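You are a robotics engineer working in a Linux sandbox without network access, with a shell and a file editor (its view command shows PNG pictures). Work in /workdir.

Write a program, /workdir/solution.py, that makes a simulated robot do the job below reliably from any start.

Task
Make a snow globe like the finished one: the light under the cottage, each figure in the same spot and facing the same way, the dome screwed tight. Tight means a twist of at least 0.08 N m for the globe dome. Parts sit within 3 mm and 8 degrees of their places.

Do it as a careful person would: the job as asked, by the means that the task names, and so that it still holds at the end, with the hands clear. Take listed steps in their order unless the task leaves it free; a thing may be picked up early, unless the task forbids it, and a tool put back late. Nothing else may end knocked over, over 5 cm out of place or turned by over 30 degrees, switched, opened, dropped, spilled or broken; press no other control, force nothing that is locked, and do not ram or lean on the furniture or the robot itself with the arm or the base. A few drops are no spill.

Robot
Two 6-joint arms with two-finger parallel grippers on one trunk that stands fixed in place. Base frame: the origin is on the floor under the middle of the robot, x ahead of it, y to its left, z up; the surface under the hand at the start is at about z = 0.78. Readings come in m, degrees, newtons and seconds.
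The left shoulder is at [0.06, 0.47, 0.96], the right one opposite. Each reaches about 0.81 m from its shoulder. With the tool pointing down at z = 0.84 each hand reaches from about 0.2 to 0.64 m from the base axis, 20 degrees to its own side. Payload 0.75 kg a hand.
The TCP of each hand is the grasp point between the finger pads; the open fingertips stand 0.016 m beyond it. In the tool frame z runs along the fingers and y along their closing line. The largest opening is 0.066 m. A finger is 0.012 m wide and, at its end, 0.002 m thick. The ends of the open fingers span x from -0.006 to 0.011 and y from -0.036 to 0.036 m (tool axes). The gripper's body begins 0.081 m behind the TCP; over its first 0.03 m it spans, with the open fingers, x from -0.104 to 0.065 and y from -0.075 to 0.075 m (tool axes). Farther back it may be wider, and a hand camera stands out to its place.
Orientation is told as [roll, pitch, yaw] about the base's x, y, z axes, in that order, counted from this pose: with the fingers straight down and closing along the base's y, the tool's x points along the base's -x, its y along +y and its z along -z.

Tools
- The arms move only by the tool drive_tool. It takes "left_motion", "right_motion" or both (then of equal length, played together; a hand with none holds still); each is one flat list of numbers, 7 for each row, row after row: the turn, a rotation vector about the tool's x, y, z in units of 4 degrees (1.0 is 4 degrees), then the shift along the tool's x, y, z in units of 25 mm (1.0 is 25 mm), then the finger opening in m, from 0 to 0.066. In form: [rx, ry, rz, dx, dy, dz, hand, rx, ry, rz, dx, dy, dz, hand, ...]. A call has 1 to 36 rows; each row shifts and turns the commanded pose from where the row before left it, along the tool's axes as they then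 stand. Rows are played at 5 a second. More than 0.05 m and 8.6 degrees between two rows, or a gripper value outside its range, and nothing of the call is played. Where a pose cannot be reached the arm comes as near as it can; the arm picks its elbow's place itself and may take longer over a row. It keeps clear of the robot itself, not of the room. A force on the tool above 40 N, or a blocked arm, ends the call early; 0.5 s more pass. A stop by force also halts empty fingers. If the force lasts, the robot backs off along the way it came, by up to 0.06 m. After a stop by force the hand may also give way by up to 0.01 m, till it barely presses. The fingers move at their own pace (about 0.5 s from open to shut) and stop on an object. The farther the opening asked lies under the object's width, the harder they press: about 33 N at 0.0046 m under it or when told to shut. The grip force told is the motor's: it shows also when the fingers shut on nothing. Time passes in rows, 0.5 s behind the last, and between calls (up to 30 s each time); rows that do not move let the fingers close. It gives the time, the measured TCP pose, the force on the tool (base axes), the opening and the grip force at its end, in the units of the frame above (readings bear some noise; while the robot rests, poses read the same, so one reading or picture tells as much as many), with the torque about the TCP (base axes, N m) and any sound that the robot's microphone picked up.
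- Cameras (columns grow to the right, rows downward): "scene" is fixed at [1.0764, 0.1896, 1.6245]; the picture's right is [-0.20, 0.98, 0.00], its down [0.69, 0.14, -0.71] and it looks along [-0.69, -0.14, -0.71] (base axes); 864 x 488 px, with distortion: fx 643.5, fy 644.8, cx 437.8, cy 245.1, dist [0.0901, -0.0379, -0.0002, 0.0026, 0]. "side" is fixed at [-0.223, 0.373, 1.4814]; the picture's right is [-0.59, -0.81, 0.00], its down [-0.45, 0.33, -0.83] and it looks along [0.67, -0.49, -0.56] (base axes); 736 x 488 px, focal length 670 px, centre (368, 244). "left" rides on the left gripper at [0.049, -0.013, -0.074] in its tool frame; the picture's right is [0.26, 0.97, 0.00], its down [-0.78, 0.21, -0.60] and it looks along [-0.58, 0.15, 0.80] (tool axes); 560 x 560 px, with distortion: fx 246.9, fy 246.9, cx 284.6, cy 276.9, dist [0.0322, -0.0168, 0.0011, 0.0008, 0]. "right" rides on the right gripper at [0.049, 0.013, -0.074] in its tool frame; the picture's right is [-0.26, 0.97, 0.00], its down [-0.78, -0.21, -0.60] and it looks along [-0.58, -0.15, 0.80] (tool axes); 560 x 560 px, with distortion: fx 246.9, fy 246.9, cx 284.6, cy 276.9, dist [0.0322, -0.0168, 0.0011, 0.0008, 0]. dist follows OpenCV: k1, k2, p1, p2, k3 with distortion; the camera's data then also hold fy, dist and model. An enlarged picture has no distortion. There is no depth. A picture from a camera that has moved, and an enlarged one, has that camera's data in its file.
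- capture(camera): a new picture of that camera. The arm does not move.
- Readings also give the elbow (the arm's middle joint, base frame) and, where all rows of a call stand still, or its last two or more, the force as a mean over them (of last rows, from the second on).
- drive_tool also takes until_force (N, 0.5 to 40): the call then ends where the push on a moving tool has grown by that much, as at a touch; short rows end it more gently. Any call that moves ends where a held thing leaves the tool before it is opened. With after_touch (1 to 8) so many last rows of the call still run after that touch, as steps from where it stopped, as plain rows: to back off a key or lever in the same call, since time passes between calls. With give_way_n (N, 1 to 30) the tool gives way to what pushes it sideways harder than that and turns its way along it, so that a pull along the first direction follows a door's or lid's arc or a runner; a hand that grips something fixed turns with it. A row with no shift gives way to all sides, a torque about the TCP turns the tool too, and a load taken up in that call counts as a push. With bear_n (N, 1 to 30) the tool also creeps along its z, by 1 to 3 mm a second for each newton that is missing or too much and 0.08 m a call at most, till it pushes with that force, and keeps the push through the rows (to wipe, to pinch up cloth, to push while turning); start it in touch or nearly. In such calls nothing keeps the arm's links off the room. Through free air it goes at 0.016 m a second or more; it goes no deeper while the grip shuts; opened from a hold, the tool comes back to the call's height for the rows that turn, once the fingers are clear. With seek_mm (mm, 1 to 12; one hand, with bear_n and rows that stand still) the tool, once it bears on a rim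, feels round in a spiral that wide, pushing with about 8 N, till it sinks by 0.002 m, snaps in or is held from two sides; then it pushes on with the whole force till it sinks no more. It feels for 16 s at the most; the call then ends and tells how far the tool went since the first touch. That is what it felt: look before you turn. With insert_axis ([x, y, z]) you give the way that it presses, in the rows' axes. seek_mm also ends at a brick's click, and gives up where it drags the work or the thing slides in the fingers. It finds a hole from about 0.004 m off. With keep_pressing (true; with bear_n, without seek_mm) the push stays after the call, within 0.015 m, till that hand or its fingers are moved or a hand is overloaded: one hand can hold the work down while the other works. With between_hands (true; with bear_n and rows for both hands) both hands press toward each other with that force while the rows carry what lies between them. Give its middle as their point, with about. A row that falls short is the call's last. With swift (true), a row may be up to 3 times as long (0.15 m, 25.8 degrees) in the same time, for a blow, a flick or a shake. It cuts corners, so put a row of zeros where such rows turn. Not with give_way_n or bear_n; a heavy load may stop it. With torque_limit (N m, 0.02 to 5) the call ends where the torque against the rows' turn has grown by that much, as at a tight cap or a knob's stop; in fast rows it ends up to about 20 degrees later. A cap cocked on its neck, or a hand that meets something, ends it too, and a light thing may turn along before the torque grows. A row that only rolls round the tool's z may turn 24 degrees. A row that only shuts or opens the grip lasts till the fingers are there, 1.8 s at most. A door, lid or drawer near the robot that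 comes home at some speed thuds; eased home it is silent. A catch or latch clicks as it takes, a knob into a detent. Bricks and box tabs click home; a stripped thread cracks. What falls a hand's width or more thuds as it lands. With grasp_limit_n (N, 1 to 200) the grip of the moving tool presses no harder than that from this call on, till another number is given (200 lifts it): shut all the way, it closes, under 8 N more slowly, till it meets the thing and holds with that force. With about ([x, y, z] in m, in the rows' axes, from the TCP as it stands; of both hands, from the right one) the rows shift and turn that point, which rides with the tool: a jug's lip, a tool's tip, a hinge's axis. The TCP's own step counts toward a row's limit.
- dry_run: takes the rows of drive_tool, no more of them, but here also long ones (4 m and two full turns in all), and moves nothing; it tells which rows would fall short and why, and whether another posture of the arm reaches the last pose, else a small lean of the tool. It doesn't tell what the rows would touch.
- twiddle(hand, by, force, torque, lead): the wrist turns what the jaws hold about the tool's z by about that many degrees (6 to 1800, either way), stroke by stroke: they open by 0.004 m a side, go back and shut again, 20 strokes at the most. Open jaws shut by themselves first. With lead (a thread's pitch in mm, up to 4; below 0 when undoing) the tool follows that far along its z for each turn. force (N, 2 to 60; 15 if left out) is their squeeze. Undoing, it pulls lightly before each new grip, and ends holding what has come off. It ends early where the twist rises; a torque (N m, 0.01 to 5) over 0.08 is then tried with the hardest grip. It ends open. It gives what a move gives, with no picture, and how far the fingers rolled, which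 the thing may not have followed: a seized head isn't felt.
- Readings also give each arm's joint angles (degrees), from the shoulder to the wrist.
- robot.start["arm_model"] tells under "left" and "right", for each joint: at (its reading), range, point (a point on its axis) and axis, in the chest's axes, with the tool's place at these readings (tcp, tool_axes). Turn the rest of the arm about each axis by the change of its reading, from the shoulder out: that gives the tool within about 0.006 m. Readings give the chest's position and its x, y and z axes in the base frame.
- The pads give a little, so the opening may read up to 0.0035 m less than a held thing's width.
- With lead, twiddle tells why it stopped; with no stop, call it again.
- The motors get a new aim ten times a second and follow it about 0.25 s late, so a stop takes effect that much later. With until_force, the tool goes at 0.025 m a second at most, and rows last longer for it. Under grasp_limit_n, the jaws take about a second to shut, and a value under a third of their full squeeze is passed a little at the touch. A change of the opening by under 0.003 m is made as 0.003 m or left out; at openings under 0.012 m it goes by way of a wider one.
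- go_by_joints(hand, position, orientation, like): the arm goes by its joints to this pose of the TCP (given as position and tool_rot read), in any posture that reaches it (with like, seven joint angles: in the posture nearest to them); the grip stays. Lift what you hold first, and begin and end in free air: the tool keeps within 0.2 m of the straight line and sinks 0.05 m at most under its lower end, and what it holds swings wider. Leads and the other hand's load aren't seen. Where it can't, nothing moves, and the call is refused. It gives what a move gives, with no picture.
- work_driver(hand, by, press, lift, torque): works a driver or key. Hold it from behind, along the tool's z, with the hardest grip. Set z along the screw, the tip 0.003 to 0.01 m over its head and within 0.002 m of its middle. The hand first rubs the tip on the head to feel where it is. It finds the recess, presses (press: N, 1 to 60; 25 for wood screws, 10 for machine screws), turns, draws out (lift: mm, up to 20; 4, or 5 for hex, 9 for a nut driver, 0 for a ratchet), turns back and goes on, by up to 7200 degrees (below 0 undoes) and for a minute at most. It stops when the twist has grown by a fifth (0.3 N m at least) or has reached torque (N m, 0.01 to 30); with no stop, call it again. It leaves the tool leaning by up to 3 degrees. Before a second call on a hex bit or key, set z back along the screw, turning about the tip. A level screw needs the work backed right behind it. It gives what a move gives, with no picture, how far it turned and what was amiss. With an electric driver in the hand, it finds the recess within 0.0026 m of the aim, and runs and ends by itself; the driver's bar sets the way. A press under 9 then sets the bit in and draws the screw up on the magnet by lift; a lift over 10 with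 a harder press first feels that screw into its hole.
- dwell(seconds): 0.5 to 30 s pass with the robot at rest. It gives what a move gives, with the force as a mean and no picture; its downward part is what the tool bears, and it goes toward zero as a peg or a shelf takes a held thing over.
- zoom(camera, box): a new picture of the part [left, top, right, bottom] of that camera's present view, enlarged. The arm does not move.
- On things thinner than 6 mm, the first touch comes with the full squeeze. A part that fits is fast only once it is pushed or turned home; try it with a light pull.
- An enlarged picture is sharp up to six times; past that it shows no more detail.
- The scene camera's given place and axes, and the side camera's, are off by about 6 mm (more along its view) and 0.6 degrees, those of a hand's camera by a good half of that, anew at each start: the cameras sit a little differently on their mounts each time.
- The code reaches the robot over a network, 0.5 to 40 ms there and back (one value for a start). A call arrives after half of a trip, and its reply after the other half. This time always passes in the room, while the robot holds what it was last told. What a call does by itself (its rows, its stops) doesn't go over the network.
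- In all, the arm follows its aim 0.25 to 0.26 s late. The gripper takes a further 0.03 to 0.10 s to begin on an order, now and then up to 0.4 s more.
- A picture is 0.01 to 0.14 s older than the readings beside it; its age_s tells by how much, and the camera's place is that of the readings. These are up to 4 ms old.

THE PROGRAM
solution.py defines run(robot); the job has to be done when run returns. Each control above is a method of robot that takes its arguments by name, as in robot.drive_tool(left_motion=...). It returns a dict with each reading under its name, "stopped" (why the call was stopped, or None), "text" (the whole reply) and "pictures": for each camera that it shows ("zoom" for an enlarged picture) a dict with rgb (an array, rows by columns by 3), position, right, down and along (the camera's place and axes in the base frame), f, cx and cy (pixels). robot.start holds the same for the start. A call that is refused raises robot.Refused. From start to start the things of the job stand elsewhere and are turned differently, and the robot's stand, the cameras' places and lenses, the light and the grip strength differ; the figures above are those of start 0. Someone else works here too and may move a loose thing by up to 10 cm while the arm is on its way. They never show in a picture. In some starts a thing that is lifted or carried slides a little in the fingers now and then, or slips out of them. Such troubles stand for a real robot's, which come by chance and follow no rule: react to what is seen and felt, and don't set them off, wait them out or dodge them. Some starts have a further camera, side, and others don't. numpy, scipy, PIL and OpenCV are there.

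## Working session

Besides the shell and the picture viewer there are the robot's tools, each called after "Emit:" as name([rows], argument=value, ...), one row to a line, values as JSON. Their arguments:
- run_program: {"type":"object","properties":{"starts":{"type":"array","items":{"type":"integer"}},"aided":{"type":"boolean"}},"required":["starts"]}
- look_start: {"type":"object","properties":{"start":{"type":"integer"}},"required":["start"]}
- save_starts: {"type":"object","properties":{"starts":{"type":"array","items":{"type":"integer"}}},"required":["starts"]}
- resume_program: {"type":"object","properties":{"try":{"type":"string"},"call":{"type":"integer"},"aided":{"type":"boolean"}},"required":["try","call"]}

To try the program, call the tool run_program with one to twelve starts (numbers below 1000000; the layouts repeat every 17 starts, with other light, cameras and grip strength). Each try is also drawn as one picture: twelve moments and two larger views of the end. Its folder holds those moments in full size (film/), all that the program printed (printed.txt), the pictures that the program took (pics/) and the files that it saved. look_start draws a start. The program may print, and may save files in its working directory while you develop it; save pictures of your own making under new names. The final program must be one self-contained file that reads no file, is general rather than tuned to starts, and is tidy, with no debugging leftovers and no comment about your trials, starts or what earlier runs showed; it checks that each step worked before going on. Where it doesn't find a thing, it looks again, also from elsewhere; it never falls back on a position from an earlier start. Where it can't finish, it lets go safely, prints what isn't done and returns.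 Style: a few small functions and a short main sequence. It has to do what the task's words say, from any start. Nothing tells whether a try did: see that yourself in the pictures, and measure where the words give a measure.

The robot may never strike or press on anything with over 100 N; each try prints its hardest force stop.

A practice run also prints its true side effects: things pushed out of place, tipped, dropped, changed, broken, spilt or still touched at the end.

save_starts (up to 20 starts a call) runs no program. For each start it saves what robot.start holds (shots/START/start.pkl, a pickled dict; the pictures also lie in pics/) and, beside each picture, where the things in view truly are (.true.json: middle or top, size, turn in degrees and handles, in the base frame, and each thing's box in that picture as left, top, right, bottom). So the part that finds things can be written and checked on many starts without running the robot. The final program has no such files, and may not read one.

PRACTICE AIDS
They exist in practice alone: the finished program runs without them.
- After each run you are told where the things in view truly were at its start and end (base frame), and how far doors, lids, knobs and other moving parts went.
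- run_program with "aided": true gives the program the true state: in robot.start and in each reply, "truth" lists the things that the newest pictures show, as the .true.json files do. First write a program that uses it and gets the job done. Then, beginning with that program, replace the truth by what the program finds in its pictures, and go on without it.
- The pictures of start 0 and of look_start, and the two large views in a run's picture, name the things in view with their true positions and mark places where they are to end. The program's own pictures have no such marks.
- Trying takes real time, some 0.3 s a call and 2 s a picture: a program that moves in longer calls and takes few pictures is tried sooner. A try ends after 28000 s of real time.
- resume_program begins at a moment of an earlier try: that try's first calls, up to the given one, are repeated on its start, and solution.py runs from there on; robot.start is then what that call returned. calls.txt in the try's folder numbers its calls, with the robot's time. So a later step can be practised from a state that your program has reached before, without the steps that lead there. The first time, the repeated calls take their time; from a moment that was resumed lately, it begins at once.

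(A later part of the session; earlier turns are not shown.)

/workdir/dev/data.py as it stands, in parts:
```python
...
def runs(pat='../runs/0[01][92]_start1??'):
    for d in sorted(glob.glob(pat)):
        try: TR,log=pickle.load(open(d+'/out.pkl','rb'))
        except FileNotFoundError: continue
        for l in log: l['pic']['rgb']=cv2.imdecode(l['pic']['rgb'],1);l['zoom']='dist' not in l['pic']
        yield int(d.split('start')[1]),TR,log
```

```bash
cd /workdir && cat src/e_plan.py src/f_bench.py
```

```text
# ---------------------------------------------------------------- planning

LIMITS = np.array([[-170, -170, 15, -130, 12, -170], [170, -11, 150, 130, 122, 170]])
RISE, PLAY = 85 * MM, 12 * MM      # how high the hand hovers over its work, and how much wider than a part it opens
RELAY = 6.0                        # what setting a part down on the way costs
ROUND = ("light", "tall fir", "small fir", "lantern", "dome")
GLASS = [lathe((r, 0), (r, z)) for r, z in ((60, 92), (52, 108), (38, 122))]
BODY = np.array([[x, y, -98, 19] for x in np.linspace(-88, 52, 6) for y in np.linspace(-58, 58, 5)]
                + [[0, 0, z, 42] for z in (-140, -170, -200)] + [[49, 0, -80, 20]]) * MM


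class Room:
    """The things as a height map that tells how much free space there is beside any point."""

    def __init__(self, things, without=None):
        prisms = [place(T, np.array(corners) * MM) for name, T in things.items() if name != without
                  for corners in [c for _, c in SHAPES[name].pieces]
                  + [c + Z * 25 * (name == "sample") for c in GLASS if name in ("dome", "sample")]]
        height = np.full((900, 450), TABLE, np.float32)
        for corners in sorted(prisms, key=lambda c: c[:, 2].max()):
            cv2.fillConvexPoly(height, cv2.convexHull(self.cells(corners)), round(corners[:, 2].max(), 3))
        self.levels = np.unique(height)
        self.gaps = np.array([np.uint8(2 * cv2.distanceTransform(np.uint8(height < level), cv2.DIST_L2, 3).clip(0, 125))
                              for level in [*self.levels, 9]])

    @staticmethod
    def cells(points):
        return np.round((points[..., :2] + [0, 0.9]) / (2 * MM)).clip(0, [449, 899]).astype(np.int32)

    def clearance(self, centres, radii, headroom):
        """The least gap (mm) beside any ball of each set of balls."""
        cell = self.cells(centres)
        level = np.searchsorted(self.levels, centres[..., 2] - radii - headroom)
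        return (self.gaps[level, cell[..., 1], cell[..., 0]] - radii / MM).min(-1)


def arm_balls(arm, tools, gap, load=np.zeros((0, 3))):
    """Balls that cover fingers, hand, forearm and load at each of the tool's poses."""
    balls = [*BODY, *np.c_[load, np.zeros(len(load))]]
    for z in (16, 13, 9, 4, -2, -9, -17, -25, -40, -55, -70):
        a, b, c, d = (np.interp(-z, -FINGER[:, 0], column) for column in FINGER[:, 1:].T)
        r = (d - c) / 2
        balls += [np.array([x, side * (gap / MM / 2 + c + r), min(z, 16 - r), r]) * MM
                  for x in np.linspace(a + r, b - r, 3) for side in (-1, 1)]
    balls = np.array(balls)
    waist, upper = np.radians(inverse(arm.shoulder, tools)[0][:, :2].T)
    elbow = arm.shoulder + UPPER * np.c_[np.cos(waist) * np.cos(upper), np.sin(waist) * np.cos(upper), -np.sin(upper)]
    wrist = tools[:, :3, 3] - HAND * tools[:, :3, 2]
    forearm = np.linspace(elbow, wrist, 7, axis=1)
    hand = balls[:, :3] @ tools[:, :3, :3].transpose(0, 2, 1) + tools[:, None, :3, 3]
    return np.concatenate([hand, forearm], 1), np.r_[balls[:, 3], [35 * MM] * 7]


def strain(arm, room, tools, gap, heights=(0, 1, 0.5, 0.25, 0.1)):
    """How awkward each tool pose is, with the way straight up from it; infinite where it cannot be had."""
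    cost = np.zeros(len(tools))
    for height in heights:
        k = np.flatnonzero(np.isfinite(cost))
        poses = raised(tools[k], height * RISE)
        q = inverse(arm.shoulder, poses)[0] if len(k) else np.zeros((0, 6))
        slack = np.minimum(q - LIMITS[0], LIMITS[1] - q).min(1)
        cost[k[slack <= 0]] = np.inf
        k, poses, slack = k[slack > 0], poses[slack > 0], slack[slack > 0]
        if len(k) == 0:
            break
        free = room.clearance(*arm_balls(arm, poses, gap), 0.5 * MM)
        cost[k] = np.maximum(cost[k], np.where(free > 1.5, 8 / (slack + 2) + 12 / free.clip(1), np.inf))
    return cost


def travel(arm, room, goal):
    """Swing the arm to the joint angles `goal`, no higher than it takes to pass over everything."""
    load = place(arm.held, SHAPES[arm.load].corners[::3]) if arm.load else np.zeros((0, 3))
    ends = [forward(arm.shoulder, q) for q in (arm.joints, goal)]
    for height in np.arange(min(T[2, 3] for T in ends), 1.2, 0.015):
        over = [inverse(arm.shoulder, raised(T, max(height - T[2, 3], 0)))[0] for T in ends]
        over = [(q + (end - q + 180) // 360 * 360).clip(*LIMITS) for q, end in zip(over, (arm.joints, goal))]
        tools = np.array([forward(arm.shoulder, q) for q in np.linspace(*over, 40)])
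        if room.clearance(*arm_balls(arm, tools, max(arm.gap, arm.opening), load), 10 * MM).min() > 15:
            break
    arm.follow([*over, goal], pace=0.6 if arm.load else 1.0)


GRIPS = {  # the closing line's direction, the width across it, and the x and z at which the pads go (mm)
    "light": [(0, 16, 0, 13)], "cottage": [(90, 38, 0, 22), (0, 31, 0, 22)], "tall fir": [(0, 25.8, 0, 20)],
    "small fir": [(0, 21.8, 0, 20)], "lantern": [(0, 14, 0, 17)], "deer": [(0, 8, -1, 30), (90, 21, -1, 25)],
    "dome": [(0, 26.2, 0, 129)]}
Move = collections.namedtuple("Move", "arm grasp width start goal final")


def grasp_pose(x, z, yaw, lean, beyond=5, across=3):
    """The tool's pose in a part's frame, with the finger tips reaching `beyond` mm past the point (x, 0, z)."""
    return tool_pose(np.array([x, 0, z]) * MM, yaw, lean) @ pose(np.array([-across, 0, beyond - 16]) * MM)


def grasps(name):
    """All the ways to hold a part: the tool's poses in its frame, the widths held, and how poor a hold each is."""
    flips = [0] if name in ROUND else [0, 180]
    rows = [(grasp_pose(x, z, yaw + flip, lean, beyond), width * MM, 2.0 * rank + 2.0 * (beyond < 5))
            for rank, (yaw, width, x, z) in enumerate(GRIPS[name])
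            for flip, lean, beyond in itertools.product(flips, range(-180, 180, 10), (5, 1.5))]
    return [np.array(column) for column in zip(*rows)]


def access(arm, room, name, rests):
    """For each resting pose and each grasp: the least cost, and the turn about a round part's axis that gives it."""
    holds, widths, _ = grasps(name)
    spins = np.array([turn(Z, a) for a in (range(0, 360, 15) if name in ROUND else [0])])
    tools = np.array(rests)[:, None, None] @ (spins @ holds[:, None])
    lean = np.degrees(np.arctan2(-tools[..., 2, 0], -tools[..., 2, 2]))
    cost = np.full(lean.shape, np.inf)
    for width in set(widths):
        k = (abs(tools[..., 2, 1]) < 0.2) & (abs(lean) < 72) & (widths == width)[:, None]
        cost[k] = strain(arm, room, tools[k], width + PLAY) + ((lean[k] - 10) / 28) ** 2
    return cost.min(2), spins[cost.argmin(2)]


def relays(room, name):
    """Poses in which a part may be set down on the free table, to be taken again in another way."""
    spots = [p for p in itertools.product(np.arange(0.28, 0.49, 0.05), np.arange(-0.4, 0.31, 0.05))
             if room.clearance(np.array([[*p, TABLE]]), 0, -MM) > min(SHAPES[name].radius / MM, 60) + 15]
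    ways = [(lying, yaw) for lying in [(0, 0), *KINDS[name].lying]
            for yaw in ([0] if name in ROUND and lying == (0, 0) else range(0, 360, 45))]
    return [resting(name, np.array(spot), TABLE, *way) for spot in spots for way in ways]


def plan(arms, room, name, start, seat):
    """The first move of the easiest way that takes a part to its seat, by way of the table if need be."""
    holds, widths, poorness = grasps(name)
    rests = [start, raised(seat, 5 * MM if name == "light" else 0)]
    for direct in (True, False):
        rests += [] if direct else relays(room, name)
        costs, spins = (np.array(a) for a in zip(*[access(arm, room, name, rests) for arm in arms]))
        to_go = np.where(np.arange(len(rests)) == 1, 0, np.inf)
        for _ in range(4):
            onward = costs + poorness + to_go[:, None]
            to_go[2:] = (costs + onward.min(1, keepdims=True)).min((0, 2))[2:] + RELAY
        total = costs[:, 0] + onward.min(1)
        if total.min() < RELAY + 2:
            break
    if not np.isfinite(total.min()):
        raise Trouble(f"neither hand has a way to bring the {name} to its place")
    a, g = np.unravel_index(total.argmin(), total.shape)
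    n = onward[a, :, g].argmin()
    return Move(arms[a], holds[g], widths[g], start @ spins[a, 0, g], (seat if n == 1 else rests[n]) @ spins[a, n, g], n == 1)


# ---------------------------------------------------------------- what is where

PARKED = {"left": np.array([10.0, -105, 105, 0, 75, 0]), "right": np.array([-15.0, -105, 105, 0, 75, 0])}


class Bench:
    """The two arms and the poses of the things on the table."""

    def __init__(self, robot):
        self.robot = robot
        self.arms = [Arm(robot, side) for side in PARKED]
        self.things = {}
        self.seated = {}                                        # poses in the plinth's frame

    def seat(self, name):
        return self.things["plinth"] @ pose(np.array(SEATS[name]) * MM)

    def note(self, name, T):
        self.things[name] = T
        self.things.update({part: self.things["plinth"] @ own for part, own in self.seated.items()})

    def room(self, without=None):
        return Room(self.things, without)

    def screens(self, name, T, eye):
        """The other things that may hide some of a thing at pose T from the eye."""
        ray = place(T, SHAPES[name].middle) - eye
        near = []
        for other, U in self.things.items():
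            to_other = place(U, SHAPES[other].middle) - eye
            aside = to_other - ray * np.clip(to_other @ ray / (ray @ ray), 0, 1)
            if other != name and norm(aside) < SHAPES[name].radius + SHAPES[other].radius:
                near.append((SHAPES[other], U))
        return near

    def park(self, but=None):
        for arm in self.arms:
            if arm is not but and abs(arm.joints - PARKED[arm.side]).max() > 8:
                travel(arm, self.room(), PARKED[arm.side])


def survey(bench):
    pass
```

```bash
cd /workdir && cat src/g_skills.py src/h_main.py dev/harness.py dev/build.py dev/last.sh
```

```text
# ---------------------------------------------------------------- close looks

def sight(bench, arm, name, reach, spread=(5, 5, 2, 0.8, 0.8, 4)):
    """Fit a resting thing in the hand's camera, and bring the arm's reckoning into line with it."""
    shape, grain, T = SHAPES[name], KINDS[name].grain, bench.things[name]
    view = arm.look(np.vstack([place(U, s.corners) for s, U in [(shape, T), *arm.screens()[1:]]]), reach + 4 * MM)
    others = arm.screens() + bench.screens(name, T, view.eye)
    poses = [spun(name, T, a) for a in ((0, -4, 4, -8, 8) if reach > 10 * MM else [0])]
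    found = match(view, shape, poses, grid(reach, min(grain, reach / 4)), grain, others)[1]
    found, share = refine(view, shape, found, spread, 1.4 * grain, others)
    if share < 0.25:
        raise Trouble(f"the {name} is not where it was")
    if arm.load:
        check_hold(arm, view, [(fingers(arm.gap), arm.tool), (shape, found)])
    camera = inv(arm.tool) @ view.frame
    if name in ("plinth", "board") and share > 0.5:
        found = arm.calibrate(found)
    slip = (T - found)[:3, 3] * [1, 1, 0]
    if norm(slip) < 15 * MM or not arm.ready:
        arm.shoulder += slip
        found = pose(slip) @ found
    bench.note(name, found)
    view.frame = arm.tool @ camera
    return view


def check_hold(arm, view, others):
    """Fit the held part anew, as it may have slid or turned between the fingers."""
    shape, tool = SHAPES[arm.load], arm.tool
    T, pad = tool @ arm.held, tool @ pose(np.array([3, 0, 11]) * MM)
    poses = [pad @ turn(Y, a) @ inv(pad) @ T for a in range(-24, 25, 4)]
    slid = match(view, shape, poses, grid(10 * MM, MM, tool[:3, 0], tool[:3, 2]), MM, others)[1]
    ray = unit(place(T, shape.middle) - view.eye)
    starts = [pose(d * MM * ray) @ U for U in (T, slid) for d in (0, -3, 3)]
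    fits = [refine(view, shape, U, (2, 2, 2, 3, 3, 3), 1.5 * MM, others) for U in starts]
    T, share = max(fits, key=lambda fit: fit[1] + 0.02 * (fit is fits[0]))
    if share < 0.15:
        raise Trouble(f"the {arm.load} is not seen between the fingers")
    arm.held = inv(tool) @ T


def prepare(bench, arm):
    """Before an arm's first job, calibrate its camera and joints over a big, flat thing."""
    name = "plinth" if arm.side == "right" else "board"
    centre = place(bench.things[name], SHAPES[name].middle)
    tools = np.array([tool_pose(centre + 0.12 * Z, heading(centre - arm.shoulder), lean) for lean in range(12, 50, 4)])
    cost = strain(arm, bench.room(), tools, WIDEST, [0]) + 0.1 * np.arange(len(tools))
    travel(arm, bench.room(), inverse(arm.shoulder, tools[cost.argmin()])[0].clip(*LIMITS))
    arm.find_fingers()
    sight(bench, arm, name, 50 * MM, (15, 15, 15, 5, 5, 5))
    sight(bench, arm, name, 8 * MM, (5, 5, 5, 2, 2, 4))
    arm.ready = True


# ---------------------------------------------------------------- moving parts

RIMS = {"light": 7, "cottage": 4, "dome": 11}      # how deep each goes into the plinth (mm); pegs go 9.5 mm deep
SQUEEZE = 20


def hover(bench, arm, T):
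    travel(arm, bench.room(), inverse(arm.shoulder, raised(T, RISE))[0].clip(*LIMITS))


def pick(bench, name, move):
    """Take a part with the planned grasp and lift it."""
    arm = move.arm
    target = lambda height: raised(bench.things[name], height) @ move.grasp
    bench.note(name, move.start)
    arm.opening = min(move.width + 30 * MM, WIDEST)
    hover(bench, arm, target(0))
    sight(bench, arm, name, 22 * MM)
    arm.opening = move.width + PLAY
    arm.glide(target(RISE))
    arm.alight(target(15 * MM), 2 * MM, tries=2)
    sight(bench, arm, name, 4 * MM)
    arm.alight(target(0), MM, tries=4, hop=5 * MM)
    arm.grip(0, grasp_limit_n=SQUEEZE)
    if not -5 * MM < arm.gap - move.width < 3 * MM:
        raise Trouble(f"the fingers did not close on the {name}")
    arm.load, arm.held = name, inv(arm.tool) @ bench.things.pop(name)
    arm.glide(raised(arm.tool, 14 * MM), pace=0.08)
    arm.glide(raised(arm.tool, RISE - 14 * MM), pace=0.3)


def let_go(bench, arm):
    """Open the fingers a little and lift them clear."""
    arm.relax()
    if arm.load:
        bench.note(arm.load, arm.tool @ arm.held)
    arm.load = None
    arm.grip(arm.gap + PLAY + MM)
    arm.glide(raised(arm.tool, 20 * MM), pace=0.2)


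def set_down(bench, arm, goal):
    """Stand or lay the held part on the table."""
    target = lambda height: raised(goal, height) @ inv(arm.held)
    hover(bench, arm, target(0))
    arm.alight(target(10 * MM), 2 * MM, tries=2)
    check_hold(arm, arm.look(place(arm.tool @ arm.held, SHAPES[arm.load].corners), 10 * MM), arm.screens()[:1])
    arm.alight(target(6 * MM), 2 * MM, tries=1)
    arm.glide(target(-5 * MM), pace=0.05)
    name = arm.load
    let_go(bench, arm)
    bench.note(name, goal)
    arm.glide(raised(arm.tool, RISE - 20 * MM))


def insert(bench, arm, spin):
    """Put the held part into its place on the plinth, pecking until it goes in."""
    name, rim = arm.load, RIMS.get(arm.load, 9.5) * MM
    target = lambda height: raised(bench.seat(name), height) @ spin @ inv(arm.held)
    height = lambda: (inv(bench.seat(name)) @ arm.tool @ arm.held)[2, 3]
    hover(bench, arm, target(0))
    sight(bench, arm, "plinth", 25 * MM)
    for above in (45 * MM, rim + 6 * MM):
        arm.alight(target(above), 1.5 * MM, tries=2)
        sight(bench, arm, "plinth", 4 * MM)
    for _ in range(14):
        arm.alight(target(rim + 2.5 * MM), 0.7 * MM, tries=3, hop=4 * MM)
        arm.glide(target(rim - 7 * MM), pace=0.08)
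        sight(bench, arm, "plinth", 4 * MM)
        if height() < rim - 2 * MM:
            break
    else:
        raise Trouble(f"the {name} does not go into its place")
    if name != "dome":
        arm.glide(raised(arm.tool, -height() - 4 * MM), pace=0.08)
    let_go(bench, arm)
    bench.seated[name] = inv(bench.things["plinth"]) @ bench.things[name]
    arm.glide(raised(arm.tool, RISE - 20 * MM))


def recover(bench, arm):
    """After trouble, set down whatever is still held and get the hand clear."""
    if arm.load and arm.gap > 3 * MM:
        spins = [turn(Z, a) for a in (range(0, 360, 30) if arm.load in ROUND else [0])]
        goals = np.array([T @ spin for T in relays(bench.room(), arm.load) for spin in spins])
        tools = goals @ inv(arm.held)
        cost = strain(arm, bench.room(), tools, arm.gap + PLAY) - 10 * np.minimum(-tools[:, 2, 2], 0.95)
        arm.glide(raised(arm.tool, RISE), pace=0.2)
        set_down(bench, arm, goals[cost.argmin()])
    else:
        arm.load = None
        arm.grip(max(arm.opening, arm.gap + PLAY * (arm.opening == 0)))
        arm.glide(raised(arm.tool, RISE), pace=0.3)


# ---------------------------------------------------------------- the job

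ORDER = ["light", "cottage", "deer", "small fir", "lantern", "tall fir", "dome"]


def bring(bench, name):
    """Make one move towards getting a part into its place."""
    move = plan(bench.arms, bench.room(name), name, bench.things[name], bench.seat(name))
    spin = inv(bench.seat(name)) @ move.goal
    bench.park(but=move.arm)
    try:
        if not move.arm.ready:
            prepare(bench, move.arm)
        pick(bench, name, move)
        if move.final:
            insert(bench, move.arm, spin)
        else:
            set_down(bench, move.arm, move.goal)
    except Trouble as trouble:
        print(trouble)
        recover(bench, move.arm)


def run(robot):
    bench = Bench(robot)
    for name in ORDER:
        for _ in range(4):
            if name not in bench.seated:
                survey(bench)
                try:
                    bring(bench, name)
                except Trouble as trouble:
                    print(trouble)
                    return
    bench.park()
import sys,os,time,pickle,traceback
import core
from core import *
from data import NAMES,truth_pose
from dv import draw
np.set_printoptions(precision=1,suppress=True,linewidth=200,floatmode='fixed')
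F=open('log.txt','w');N=[0];S={'b':None,'fits':[]}
def log(*a):
    b=S['b'];t=max(x.reply['time'] for x in b.arms) if b else 0
    print(f'{t:5.0f}',*a,file=F,flush=True)
def snap(tag,view,items,others=()):
    N[0]+=1;cv2.imwrite(f'v{N[0]:03d}_{tag.replace(" ","")}.jpg',draw(view,items,others,crop=False,size=560));return N[0]
def truth(r):
    out={}
    for t in r.get('truth',[]):
        if t['name'] in NAMES:
            out[NAMES[t['name']]]=truth_pose(t);S.setdefault('raw',{})[NAMES[t['name']]]=t
    return out
D=np.array([1e3,1e3,1e3,57.3,57.3,57.3])
def wrap(obj,name):
    def deco(fn):
        old=getattr(obj,name);setattr(obj,name,lambda *a,**k:fn(old,*a,**k))
    return deco
@wrap(core.Bench,'__init__')
def _(old,self,robot): old(self,robot);S['b']=self
@wrap(core,'refine')
def _(old,view,shape,T,*a,**k):
    r=old(view,shape,T,*a,**k);S['fits'].append((view,shape,r[0],r[1]));return r
def told(arm,name):
    th=truth(arm.reply)
    if name in th and 'plinth' in th:
        t=S['raw'][name];p=place(inv(th['plinth']),np.array(t['centre']))/MM-SEATS[name]-SHAPES[name].middle/MM
        return f"TRUE rel {p} yaw {(t['yaw']-S['raw']['plinth']['yaw']+180)%360-180:.0f} tilt {t['tilt']} pl {S['raw']['plinth']['centre'][:2]} {S['raw']['plinth']['yaw']}"
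    return ''
@wrap(core,'sight')
def _(old,bench,arm,name,reach,*a):
    S['then']=(arm.tool[:3,3]-S.get('at',0))/MM;S['fits']=[];s0=arm.shoulder.copy();T0=bench.things[name];H=arm.held
    try: return old(bench,arm,name,reach,*a)
    finally:
      if S['fits']:
        v,sh,T,q=S['fits'][0];items=[(sh,bench.things[name])];x=''
        if arm.load and len(S['fits'])>1:
            items.append((SHAPES[arm.load],arm.tool@arm.held));rel=inv(bench.seat(arm.load))@arm.tool@arm.held
            x=f"held {max(f[3] for f in S['fits'][1:]):.2f} moved {norm(step_to(H,arm.held)[:3])/MM:.1f},{norm(step_to(H,arm.held)[3:])*57:.1f} rel {rel[:3,3]/MM} tilt {rel[:2,2]*57}"+(f" yaw {heading(rel[:2,0]):.1f}" if arm.load not in ROUND else '')+f" Fz {arm.reply[arm.side+'_ft_force'][2]} miss {S['miss']} then {S['then']}"
        n=snap(name,v,items)
        log(f' v{n} {name} {q:.2f} shift',(arm.shoulder-s0)[:2]/MM,x or step_to(T0,bench.things[name])*D)
@wrap(core,'plan')
def _(old,arms,room,name,*a):
    t=time.time();m=old(arms,room,name,*a);l=[np.degrees(np.arctan2(-T[2,0],-T[2,2])) for T in(m.start@m.grasp,m.goal@m.grasp)]
    log('==',name,m.arm.side,'lean',np.round(l),'w',m.width,'from',m.start[:3,3].round(3).tolist(),'to','seat' if m.final else m.goal[:3,3].round(3).tolist(),f'{time.time()-t:.1f}s');return m
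@wrap(core,'prepare')
def _(old,bench,arm): old(bench,arm);log(' prepared',arm.side,'cam',arm.camera_shift/MM,'off',arm.offsets,'sh',(arm.shoulder-arm.base)/MM)
@wrap(core.Arm,'find_fingers')
def _(old,arm):
    S['fits']=[];old(arm);f=S['fits'];log(' fingers',*[f'{T[:3,3]/MM} {q:.2f}' for _,_,T,q in f[-3:]],'rival',max([q for _,_,T,q in f if norm(T[:3,3]+arm.camera_shift)>3*MM],default=0).round(2))
@wrap(core.Arm,'grip')
def _(old,arm,opening,**k):
    old(arm,opening,**k)
    if opening==0: log(' gap',round(arm.gap/MM,1),'F',arm.reply[arm.side+'_finger_force'],'miss',S.get('miss'),'trim',arm.trim/MM)
@wrap(core.Arm,'alight')
def _(old,arm,T,*a,**k): old(arm,T,*a,**k);S['miss']=(arm.tool-T)[:3,3]/MM;S['at']=arm.tool[:3,3]-arm.shoulder;S['at']=arm.tool[:3,3]
@wrap(core.Arm,'note')
def _(old,arm,r):
    old(arm,r)
    if S['b']:
        for l in r.get('text','').split('\n'):
            if 'sound' in l or 'heard' in l or l.startswith('stopped'): log(' !!',l[:200])
@wrap(core,'let_go')
def _(old,bench,arm):
    name=arm.load;x=told(arm,name) if name else '';old(bench,arm)
    if name and x: log(' before letting go',x);log(' after',told(arm,name))
def cheat():
    @wrap(core,'survey')
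    def _(old,bench):
        if not bench.things: bench.park();bench.things.update(truth(bench.robot.start))
        th=truth(bench.robot.capture(camera='scene'))
        for n,T in th.items():
            if n not in bench.seated:
                if S['raw'][n]['tilt']>10: log('TILTED',n,S['raw'][n])
                else: bench.note(n,T)
def run(robot):
    import builtins
    core.print=lambda *a:(log('PRINT',*a),builtins.print(*a))
    try: core.run(robot)
    except Exception: log(traceback.format_exc());raise
    log('END')
import glob
src=''.join(open(f).read() for f in sorted(glob.glob('/workdir/src/?_*.py')))
open('/workdir/dev/core.py','w').write(src)
#!/bin/bash
# show the logs of the last run batch
cd /workdir; n=$(ls runs | tail -1 | cut -d_ -f1)
for d in runs/${n}_*; do echo "#### $d"; sed 's/  */ /g; s/-0\.0\b/0/g; s/\[ /[/g' $d/log.txt | grep -E "${1:-.}" | cut -c1-${2:-220}; done
```

```bash
cd /workdir && ls runs | tail -5; ls runs/022_start103 | head -100 | tr '\n' ' '; dev/last.sh 'deer|lantern|==|PRINT|TRUE|gap' 230 | head -70; cat dev/dv.py dev/data.py dev/mont.py
```

```text
018_start106
019_start106
020_start103
021_start103
022_start103
calls.txt film film.png log.txt pics printed.txt solution.py v001_plinth.jpg v002_plinth.jpg v003_light.jpg v004_light.jpg v005_plinth.jpg v006_plinth.jpg v007_plinth.jpg v008_plinth.jpg v009_cottage.jpg v010_cottage.jpg v011_plinth.jpg v012_plinth.jpg v013_plinth.jpg v014_plinth.jpg v015_deer.jpg v016_deer.jpg v017_deer.jpg v018_plinth.jpg v019_plinth.jpg v020_plinth.jpg v021_plinth.jpg v022_board.jpg v023_board.jpg v024_smallfir.jpg v025_smallfir.jpg v026_smallfir.jpg v027_smallfir.jpg v028_plinth.jpg v029_plinth.jpg v030_plinth.jpg v031_plinth.jpg v032_lantern.jpg v033_lantern.jpg v034_plinth.jpg v035_plinth.jpg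 v036_plinth.jpg v037_plinth.jpg v038_plinth.jpg v039_tallfir.jpg v040_tallfir.jpg v041_plinth.jpg v042_plinth.jpg v043_plinth.jpg v044_plinth.jpg v045_plinth.jpg v046_plinth.jpg v047_dome.jpg v048_dome.jpg v049_plinth.jpg v050_plinth.jpg v051_plinth.jpg v052_plinth.jpg v053_plinth.jpg v054_plinth.jpg v055_dome.jpg v056_dome.jpg v057_dome.jpg v058_dome.jpg v059_plinth.jpg v060_plinth.jpg v061_plinth.jpg v062_plinth.jpg #### runs/022_start103
 9 == light right lean [10.0 10.0] w 0.016 from [0.292, -0.185, 0.78] to seat 0.0s
 39 gap 14.8 F 17.4 miss [0.4 0.4 -0.3] trim [0 0.0 -1.4]
 69 before letting go TRUE rel [0.2 1.0 0] yaw -48 tilt 0 pl [0.428, -0.128] -92.0
 69 after TRUE rel [-0.7 -1.0 0] yaw -47 tilt 0 pl [0.429, -0.128] -92.0
 71 == cottage right lean [10.0 10.0] w 0.038 from [0.356, -0.009, 0.796] to seat 0.1s
 83 gap 37.1 F 18.5 miss [-0.2 -0.6 -0.2] trim [0.2 -0.2 -1.1]
 121 before letting go TRUE rel [0.2 0.0 1.5] yaw 1 tilt 1 pl [0.429, -0.128] -92.0
 121 after TRUE rel [0.2 0.0 -0.5] yaw 0 tilt 0 pl [0.429, -0.128] -92.0
 124 == deer right lean [10.0 10.0] w 0.008 from [0.282, 0.047, 0.786] to seat 0.1s
 128 v15 deer 0.15 shift [0.0 0.0] [0.0 0.0 0.0 0.0 0.0 0.0]
 128 PRINT the deer is not where it was
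 133 == deer right lean [10.0 10.0] w 0.008 from [0.282, 0.047, 0.786] to seat 0.1s
 135 v16 deer 0.36 shift [0.0 0.0] [1.9 15.5 -0.7 0.1 -1.1 -6.2]
 144 v17 deer 0.38 shift [0.1 3.0] [0.0 0.0 0.2 -0.3 -0.6 -4.2]
 156 gap 7.9 F 18.3 miss [1.0 -0.7 -0.5] trim [0.4 2.7 2.0]
 203 before letting go TRUE rel [0.1 2.5 8.9] yaw -2 tilt 12 pl [0.429, -0.128] -92.0
 203 after TRUE rel [23.8 -16.7 -10.1] yaw 85 tilt 90 pl [0.429, -0.128] -92.0
 206 == small fir left lean [10.0 10.0] w 0.0218 from [0.419, 0.087, 0.78] to [0.28, -0.1, 0.78] 1.3s
 235 gap 20.9 F 18.6 miss [-0.4 -0.3 0.1] trim [0.9 0.2 -0.2]
 260 before letting go TRUE rel [-54.6 -161.7 -26.2] yaw -72 tilt 0 pl [0.429, -0.128] -92.0
 260 after TRUE rel [-53.6 -161.7 -26.2] yaw -72 tilt 0 pl [0.429, -0.128] -92.0
 263 == small fir right lean [10.0 10.0] w 0.0218 from [0.276, -0.105, 0.78] to seat 0.1s
 286 gap 20.5 F 18.6 miss [0.0 0.5 0.3] trim [-0.4 0.7 -3.0]
 318 before letting go TRUE rel [-0.3 0.3 -0.3] yaw 64 tilt 0 pl [0.429, -0.128] -92.0
 318 after TRUE rel [-0.3 0.3 -0.3] yaw 64 tilt 0 pl [0.428, -0.128] -92.0
 319 == lantern right lean [20.0 20.0] w 0.014 from [0.355, 0.097, 0.786] to seat 0.1s
 323 v32 lantern 0.47 shift [-5.1 -2.0] [0.0 0.0 0.5 -0.2 -0.1 -3.1]
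 328 v33 lantern 0.44 shift [0.6 -0.2] [0.0 0.0 0.2 0.0 0.0 0.2]
 332 gap 12.6 F 17.4 miss [0.3 -0.6 -0.5] trim [0 0.4 -1.1]
 373 before letting go TRUE rel [-5.1 5.6 2.7] yaw -4 tilt 17 pl [0.429, -0.128] -92.0
 373 after TRUE rel [-5.1 5.6 2.7] yaw -6 tilt 15 pl [0.428, -0.129] -92.0
 375 == tall fir left lean [40.0 40.0] w 0.0258 from [0.482, -0.025, 0.78] to seat 0.0s
 404 gap 24.5 F 18.6 miss [0.3 0.6 0.6] trim [2.2 -0.8 5.3]
 456 before letting go TRUE rel [0.8 0.4 0.7] yaw -9 tilt 1 pl [0.428, -0.129] -91.0
 456 after TRUE rel [-0.2 0.4 -0.3] yaw -9 tilt 0 pl [0.428, -0.129] -91.0
 459 == dome right lean [10.0 10.0] w 0.0262 from [0.396, -0.314, 0.78] to seat 0.1s
 477 gap 24.5 F 18.8 miss [0.9 0.3 0.0] trim [-0.2 0.5 -3.6]
 530 PRINT the plinth is not where it was
 556 before letting go TRUE rel [15.5 -145.8 -25.5] yaw 166 tilt 0 pl [0.428, -0.128] -91.0
 556 after TRUE rel [16.5 -145.7 -25.5] yaw 166 tilt 0 pl [0.428, -0.128] -91.0
 558 == dome right lean [10.0 10.0] w 0.0262 from [0.282, -0.142, 0.78] to seat 0.1s
 572 gap 24.8 F 18.0 miss [-0.2 -0.5 -0.7] trim [0.5 -0.2 -3.8]
 578 PRINT the right arm was stopped: stopped in row 6 (right hand): the held thing left the tool; the commanded pose is now the measured one
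 583 == dome right lean [10.0 10.0] w 0.0262 from [0.271, -0.128, 0.78] to seat 0.1s
 602 gap 24.8 F 18.1 miss [-0.1 0.3 -0.1] trim [0.1 0.3 -1.0]
 635 before letting go TRUE rel [0 0 6.5] yaw 113 tilt 0 pl [0.428, -0.128] -91.0
 635 after TRUE rel [0 0 6.5] yaw 113 tilt 0 pl [0.428, -0.128] -91.0
import json,pickle,glob
from core import *
from mont import mont
def load(f):
    p=json.load(open(f+'.json'));p['rgb']=cv2.imread(f+'.png')[:,:,::-1].copy()
    return p
def draw(view,items,others=(),crop=None,size=500,gamma=1):
    """items: [(shape,T)]; crop to them"""
    P=[s.outline(T,view.eye,others)[0] for s,T in items]
    uv=view.pixels(np.vstack(P))
    if crop is False: lo,w=np.zeros(2),view.size.max()
    else:
        lo,hi=uv.min(0).clip(0,view.size),uv.max(0).clip(0,view.size);w=(hi-lo).max()*1.2+10;lo=(lo+hi)/2-w/2
    s=size/w
    im=cv2.warpAffine((255*(view.rgb[:,:,::-1]/255)**gamma).astype(np.uint8),np.array([[s,0,-(lo[0]-.5)*s-.5],[0,s,-(lo[1]-.5)*s-.5]]),(size,size),flags=cv2.INTER_CUBIC)
    for u in (uv-lo)*s-.5: cv2.circle(im,tuple(np.round(u.clip(-999,9999)*16).astype(int)),10,(255,0,255),-1,cv2.LINE_AA,4)
    return im
def shift_search(view,shape,T,rng,others=()):
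    o=shape.outline(T,view.eye,others);k=view.shows(o[0],-50);P,out=o[0][k][::2],o[1][k][::2]
    uv=view.pixels(P);n=unit(view.pixels(P+out*1e-4)-uv)
    d=((P-view.eye)@view.frame[:3,2]).mean();px=d/view.f[0]
    s=max(1.,0.25*MM/px)
    g=cv2.GaussianBlur(view.rgb,(0,0),s);b=np.sqrt(g.mean(2)+20)[...,None]
    gx=cv2.Sobel(g,-1,1,0)/b;gy=cv2.Sobel(g,-1,0,1)/b
    r=np.arange(-rng/px,rng/px,1.5*s);D=np.stack(np.meshgrid(r,r),-1).reshape(-1,2)
    sc=[]
    for Dk in np.array_split(D,len(D)//2000+1):
        m=(uv[None]+Dk[:,None]-.5).astype(np.float32)
        e=norm(cv2.remap(gx,m[...,0],m[...,1],1)*n[:,:1]+cv2.remap(gy,m[...,0],m[...,1],1)*n[:,1:],axis=2)
        sc.append((e*e/(e*e+9)).mean(1))
    t=D[np.concatenate(sc).argmax()]*px
    return nudged(T,np.r_[view.frame[:3,:2]@t,0,0,0])
from scipy.spatial import cKDTree
from scipy.optimize import least_squares
def fit_shape(fn,par,free,obs,rounds=3,spacing=.5,verbose=True):
    """obs: list of [view,T,spread,(kwargs)]"""
    par=dict(par)
    for rd in range(rounds):
        E=[]
        for o in obs:
            sh=Shape(fn(**par,**(o[3] if len(o)>3 else {})),spacing)
            if o[2] is not None: o[1],q=refine(o[0],sh,o[1],o[2],(1.5 if rd==0 else .6)*MM)
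            else: q=0
            ol=sh.outline(o[1],o[0].eye);ol=[a[o[0].shows(ol[0])] for a in ol]
            rr=(1.0 if rd==0 else .5 if rd==1 else .3)*MM
            off,w,px=edge_candidates(o[0],ol,rr);w=w*np.exp(-.5*(off/rr)**2);j=w.argmax(1);i=np.arange(len(j));k=w[i,j]>.3
            E.append((o[0].pixels(ol[0]+ol[1]*off[i,j][:,None])[k],px,q))
        def res(x):
            p={**par,**dict(zip(free,x))};r=[(x[:len(free)]-[par[k] for k in free])*.05]
            key=tuple(x[:len(free)])
            for n,(o,(uv,px,q)) in enumerate(zip(obs,E)):
                kw=o[3] if len(o)>3 else {}
                kk=(key,str(kw))
                if kk not in cache: cache[kk]=Shape(fn(**p,**kw),spacing)
                sh=cache[kk]
                d=x[len(free)+6*n:][:6]
                sp=np.array(o[2] if o[2] is not None else [1e-6]*6)*np.r_[1e3,1e3,1e3,1,1,1]
                T=nudged(o[1],d*np.r_[MM,MM,MM,np.radians([1,1,1])])
                kk=(kk,n,tuple(d))
                if kk not in cache:
                    P,out=sh.outline(T,o[0].eye)[:2];a=o[0].pixels(P);nn=unit(o[0].pixels(P+out*1e-4)-a)
                    j=cKDTree(a).query(uv)[1];cache[kk]=((uv-a[j])*nn[j]).sum(1)*px*1e3*np.sign(nn[j]@[.6,.8])
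                r+=[cache[kk],d/np.maximum(sp,1e-3)*.1]
            return np.concatenate(r)
        cache={}
        x=np.r_[[par[k] for k in free],np.zeros(6*len(obs))]
        for it in range(3):
            r0=res(x);J=np.array([(res(x+.05*e)-r0)/.05 for e in np.eye(len(x))]).T
            bad=(abs(J[:,:len(free)]).max(1,initial=0)>3)&(np.arange(len(r0))>=len(free))
            w=1/(1+(r0/(.3 if rd==0 else .1))**2);w[bad]=0;w[:len(free)]=1
            x=x-np.linalg.solve(J.T@(J*w[:,None])+1e-3*np.eye(len(x)),J.T@(w*r0));cache={}
        par.update(zip(free,map(float,x[:len(free)])))
        for n,o in enumerate(obs): o[1]=nudged(o[1],x[len(free)+6*n:][:6]*np.r_[MM,MM,MM,np.radians([1,1,1])])
    if verbose: print({k:round(v,2) for k,v in par.items()},'med',np.median(abs(r0)).round(3),[round(float(e[2]),2) for e in E])
    return par
import pickle,glob
from core import *
NAMES={'globe plinth':'plinth','globe dome':'dome','figure board':'board','button light':'light','toy cottage':'cottage','tall fir':'tall fir','small fir':'small fir','toy deer':'deer','toy lantern':'lantern','finished snow globe':'sample'}
def truth_pose(t):
    T=pose([*t['centre'][:2],t['foot_top_z'][0]])@turn(Z,t['yaw'])
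    if t['name']=='toy deer': T=T@pose([-.00075,0,0])
    return T
def runs(pat='../runs/0[01][92]_start1??'):
    for d in sorted(glob.glob(pat)):
        try: TR,log=pickle.load(open(d+'/out.pkl','rb'))
        except FileNotFoundError: continue
        for l in log: l['pic']['rgb']=cv2.imdecode(l['pic']['rgb'],1);l['zoom']='dist' not in l['pic']
        yield int(d.split('start')[1]),TR,log
import cv2,sys,numpy as np
def mont(fs,out,cols,scale=1.0,labels=None):
    ims=[cv2.imread(f) if isinstance(f,str) else f for f in fs]
    ims=[cv2.resize(i,None,fx=scale,fy=scale,interpolation=cv2.INTER_AREA if scale<1 else cv2.INTER_CUBIC) for i in ims]
    h=max(i.shape[0] for i in ims);w=max(i.shape[1] for i in ims)
    rows=(len(ims)+cols-1)//cols
    M=np.zeros((rows*h,cols*w,3),np.uint8)
    for k,i in enumerate(ims):
        M[k//cols*h:k//cols*h+i.shape[0],k%cols*w:k%cols*w+i.shape[1]]=i
        if labels: cv2.putText(M,str(labels[k]),(k%cols*w+4,k//cols*h+18),0,0.6,(0,255,255),2)
    cv2.imwrite(out,M)
if __name__=='__main__':
    mont(sys.argv[4:],sys.argv[1],int(sys.argv[2]),float(sys.argv[3]),[f.split('/')[-1][:-4] for f in sys.argv[4:]])
```

```bash
cd /workdir && R=runs/022_start103; python3 dev/mont.py dev/m1.png 3 0.9 $R/v015* $R/v016* $R/v017* $R/v018* $R/v020* $R/v021* $R/v033* $R/v036* $R/v038* && sed 's/  */ /g' $R/log.txt | grep -E ' v(1[89]|2[01]|3[4-8]) ' | cut -c1-220
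```

```text
 166 v18 plinth 0.64 shift [ 1.6 -2.3] held 0.42 moved 23.1,17.3 rel [22.1 -0.7 97.0] tilt [-16.4 -3.4] yaw -3.0 Fz 0.6 miss [ 1.0 -0.7 -0.5] then [ 116.8 -175.5 105.3]
 175 v19 plinth 0.64 shift [-0.3 0.6] held 0.52 moved 13.3,17.8 rel [-11.7 -0.1 38.2] tilt [16.9 -1.0] yaw 1.3 Fz 4.2 miss [0.2 0.3 0.0] then [0.0 0.0 0.0]
 184 v20 plinth 0.65 shift [ 0.5 -0.6] held 0.53 moved 4.1,15.1 rel [ 5.3 1.6 13.0] tilt [-14.7 -0.7] yaw 2.7 Fz 4.9 miss [ 1.2 -1.3 0.1] then [0.0 0.0 0.0]
 196 v21 plinth 0.65 shift [0.2 0.5] held 0.53 moved 0.3,1.2 rel [-1.5 0.9 6.0] tilt [-0.9 0.2] yaw -0.0 Fz 11.4 miss [ 0.7 1.0 -0.2] then [ 0.5 -0.2 -5.7]
 342 v34 plinth 0.57 shift [3.9 2.2] held 0.65 moved 1.7,0.6 rel [-3.2 3.6 88.4] tilt [-0.8 0.8] Fz -0.7 miss [ 0.3 -0.6 -0.5] then [ 40.1 -245.1 106.6]
 346 v35 plinth 0.52 shift [ 0.2 -0.4] held 0.71 moved 0.4,0.4 rel [ 0.3 -0.4 46.9] tilt [ 0.3 -0.0] Fz 5.1 miss [-0.4 0.5 2.0] then [0.0 0.0 0.0]
 349 v36 plinth 0.43 shift [-0.3 -0.1] held 0.68 moved 0.6,0.4 rel [ 0.8 0.6 17.0] tilt [ 0.2 -0.7] Fz 5.9 miss [ 0.3 -0.5 1.5] then [0.0 0.0 0.0]
 360 v37 plinth 0.42 shift [0.3 0.1] held 0.69 moved 0.8,1.2 rel [-2.8 4.9 8.9] tilt [-0.3 0.1] Fz 6.3 miss [ 0.0 -1.0 1.2] then [ 4.7 4.0 -4.4]
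 365 v38 plinth 0.37 shift [-0.3 -0.2] held 0.66 moved 1.1,4.3 rel [-0.3 0.4 5.7] tilt [-2.8 2.5] Fz 11.1 miss [ 0.2 -0.4 0.4] then [ 1.0 1.6 -7.1]
```

View /workdir/dev/m1.png

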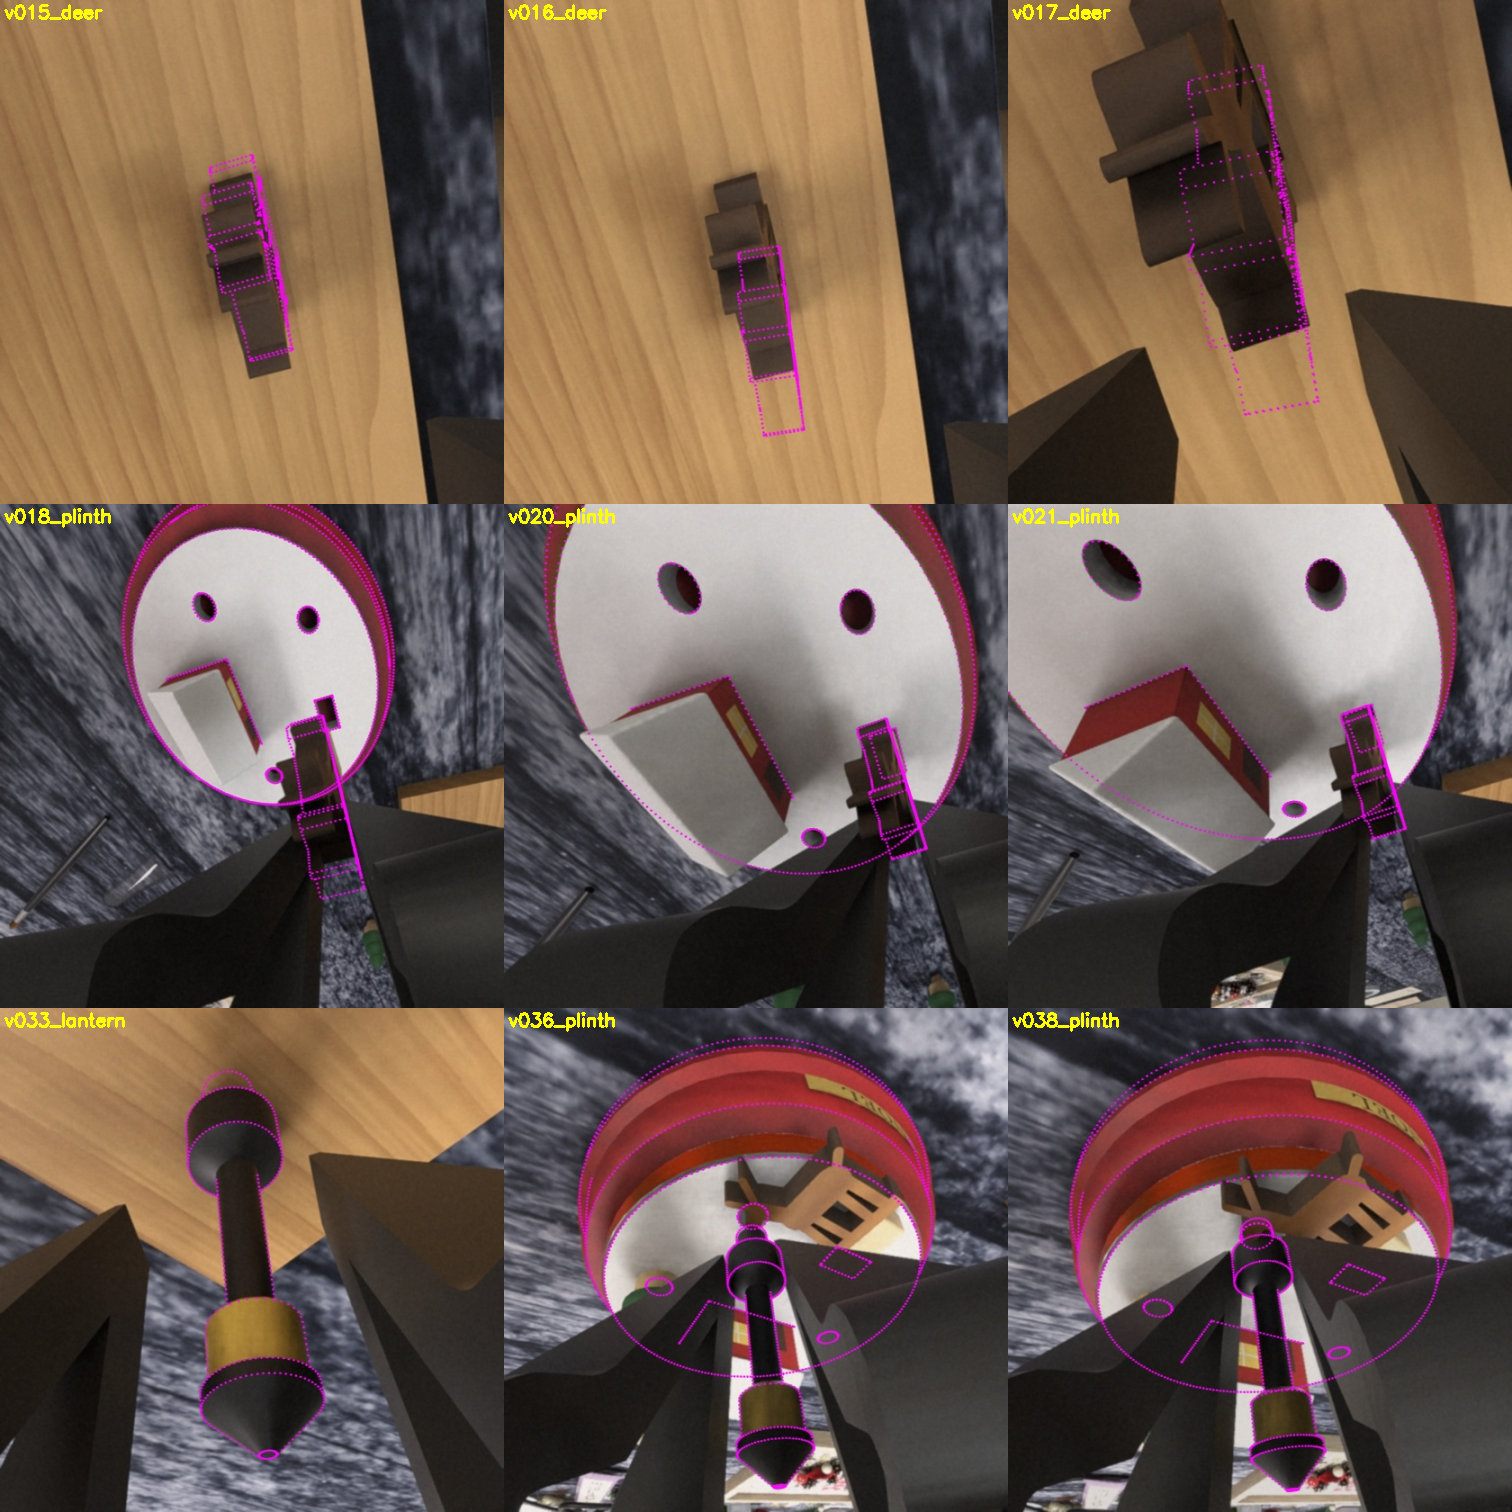

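```bash
cd /workdir && ls runs/022_start103/pics | grep png | tr '\n' ' ' | cut -c1-1500; grep -n zoom runs/022_start103/calls.txt | sed -n 16,26p | cut -c1-150; cd dev; python3 -c "
from data import *
for s,TR,log in runs():
    print(s,[(l.get('tag') or list(l.keys())) for l in log][:30]);break
"; cat collect.py | head -60
```

```text
000_left.png 000_right.png 000_scene.png 000_side.png 004_scene.png 008_zoom.png 010_zoom.png 012_zoom.png 013_zoom.png 014_zoom.png 017_zoom.png 021_zoom.png 033_zoom.png 035_zoom.png 038_zoom.png 043_zoom.png 050_scene.png 052_zoom.png 056_zoom.png 064_zoom.png 066_zoom.png 070_zoom.png 076_zoom.png 084_scene.png 086_zoom.png 090_scene.png 092_zoom.png 097_zoom.png 108_zoom.png 112_zoom.png 116_zoom.png 122_zoom.png 129_scene.png 134_zoom.png 136_zoom.png 138_zoom.png 139_zoom.png 140_zoom.png 142_zoom.png 146_zoom.png 154_zoom.png 162_scene.png 165_zoom.png 170_zoom.png 177_zoom.png 179_zoom.png 181_zoom.png 184_zoom.png 191_scene.png 193_zoom.png 196_zoom.png 203_zoom.png 205_zoom.png 207_zoom.png 213_zoom.png 216_zoom.png 222_scene.png 225_zoom.png 228_zoom.png 238_zoom.png 241_zoom.png 243_zoom.png 246_zoom.png 251_zoom.png 257_zoom.png 263_scene.png 266_zoom.png 269_zoom.png 276_zoom.png 278_zoom.png 280_zoom.png 285_zoom.png 291_zoom.png 296_zoom.png 301_zoom.png 308_scene.png 310_zoom.png 313_zoom.png 320_scene.png 322_zoom.png 326_zoom.png 333_zoom.png 337_zoom.png 339_zoom.png 342_zoom.png 
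55:55 102.8 s zoom
60:60 114.2 s zoom
68:68 128.2 s zoom
73:73 135.4 s zoom
77:77 144.2 s zoom
86:86 166.3 s zoom
89:89 175.0 s zoom
92:92 184.0 s zoom
97:97 196.3 s zoom
107:107 218.4 s zoom
109:109 220.1 s zoom
102 ['all', 'globe plinth', 'finished snow globe', 'globe dome', 'figure board', 'button light', 'toy cottage', 'tall fir', 'small fir', 'toy deer', 'toy lantern', 'figure board', 'figure board', 'fingers', 'fingers', 'fingers', 'fingers', 'small fir', 'small fir', 'toy deer', 'toy deer', 'toy lantern', 'toy lantern', 'globe plinth', 'globe plinth', 'fingers', 'fingers', 'fingers', 'fingers', 'globe dome']
import sys,os,pickle
sys.path.insert(0,'/workdir/dev')
from core import *
np.set_printoptions(precision=2,suppress=True,linewidth=170)
def run(robot):
    f=open('log.txt','w')
    TR={t['name']:t for t in robot.start['truth']}
    A={h:Arm(robot,h) for h in('left','right')}
    log=[]
    def zoom(cam,pic,c,rad,tag):
        v=View(pic);uv=v.pixels(np.array(c));d=(np.array(c)-v.eye)@v.frame[:3,2]
        half=max(rad/d*v.f[0]/v.size[1],1/12)*v.size;half=np.minimum(half,v.size/2)
        uv=np.clip(uv,half,v.size-half)
        r=robot.zoom(camera=cam,box=[float(x) for x in np.r_[uv-half,uv+half].round()])
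        log.append(dict(tag=tag,cam=cam,pic=r['pictures']['zoom'],reply={k:v for k,v in A[cam].reply.items() if k not in('pictures','truth')} if cam in A else None))
    def cap(cam,tag):
        r=robot.capture(camera=cam)
        for t in r.get('truth',[]): TR[t['name']]=t
        log.append(dict(tag=tag,cam=cam,pic=r['pictures'][cam],reply={k:v for k,v in r.items() if k not in('pictures',)}))
        return r['pictures'][cam]
    park={'left':[-25,-75,95,0,70,0],'right':[25,-75,95,0,70,0]}
    park={'left':[5,-95,110,0,70,0],'right':[-5,-95,110,0,70,0]}
    for h,a in A.items():
        q=a.joints.copy();q[1:]=park[h][1:]
        a.follow([q,park[h]],1)
    p=cap('scene','all')
    names=['globe plinth','finished snow globe','globe dome','figure board','button light','toy cottage','tall fir','small fir','toy deer','toy lantern']
    for n in names:
        if n in TR: zoom('scene',p,TR[n]['centre'],max(TR[n]['size'])*.6+.02,n)
    rng=np.random.default_rng(1)
    for h,a in A.items():
        first=True
        for n in names:
            if n not in TR or n=='finished snow globe': continue
            c=np.array(TR[n]['centre'])
            if (c[1]>0.02)!=(h=='left') and not (n=='figure board' and h=='left'): continue
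            big=max(TR[n]['size'])>.1
            T=tool_pose([c[0],c[1],.99 if n=='globe dome' else .97 if big else .96],heading(c-a.shoulder),8)
            T[:3,3]-=unit((c-a.shoulder)*[1,1,0])*(.0 if big else .02)
            while inverse(a.shoulder,T)[1]>.585: T[:3,3]-=unit((c-a.shoulder)*[1,1,0])*.005
            q=inverse(a.shoulder,T)[0];q[5]=rng.uniform(-40,40);T=forward(a.shoulder,q)
            path=[q]
            if first: path=[np.r_[q[0],a.joints[1:]],q]
            a.follow(path,1)
            p=cap(h,n);zoom(h,p,c,max(TR[n]['size'])*.6+.025,n)
            if n in('globe plinth','figure board') and (h=='left')==(n=='figure board'):
                for g in (.04,.02):
                    a.grip(g);p=cap(h,'fingers');zoom(h,p,place(a.tool,np.array([0,0,.005])),.04,'fingers')
                a.grip(.066)
            first=False
        a.follow([np.r_[a.joints[0],park[h][1:]],park[h]],1)
    for l in log: l['pic']['rgb']=cv2.imencode('.png',l['pic']['rgb'])[1]
    pickle.dump((TR,log),open('out.pkl','wb'))
```

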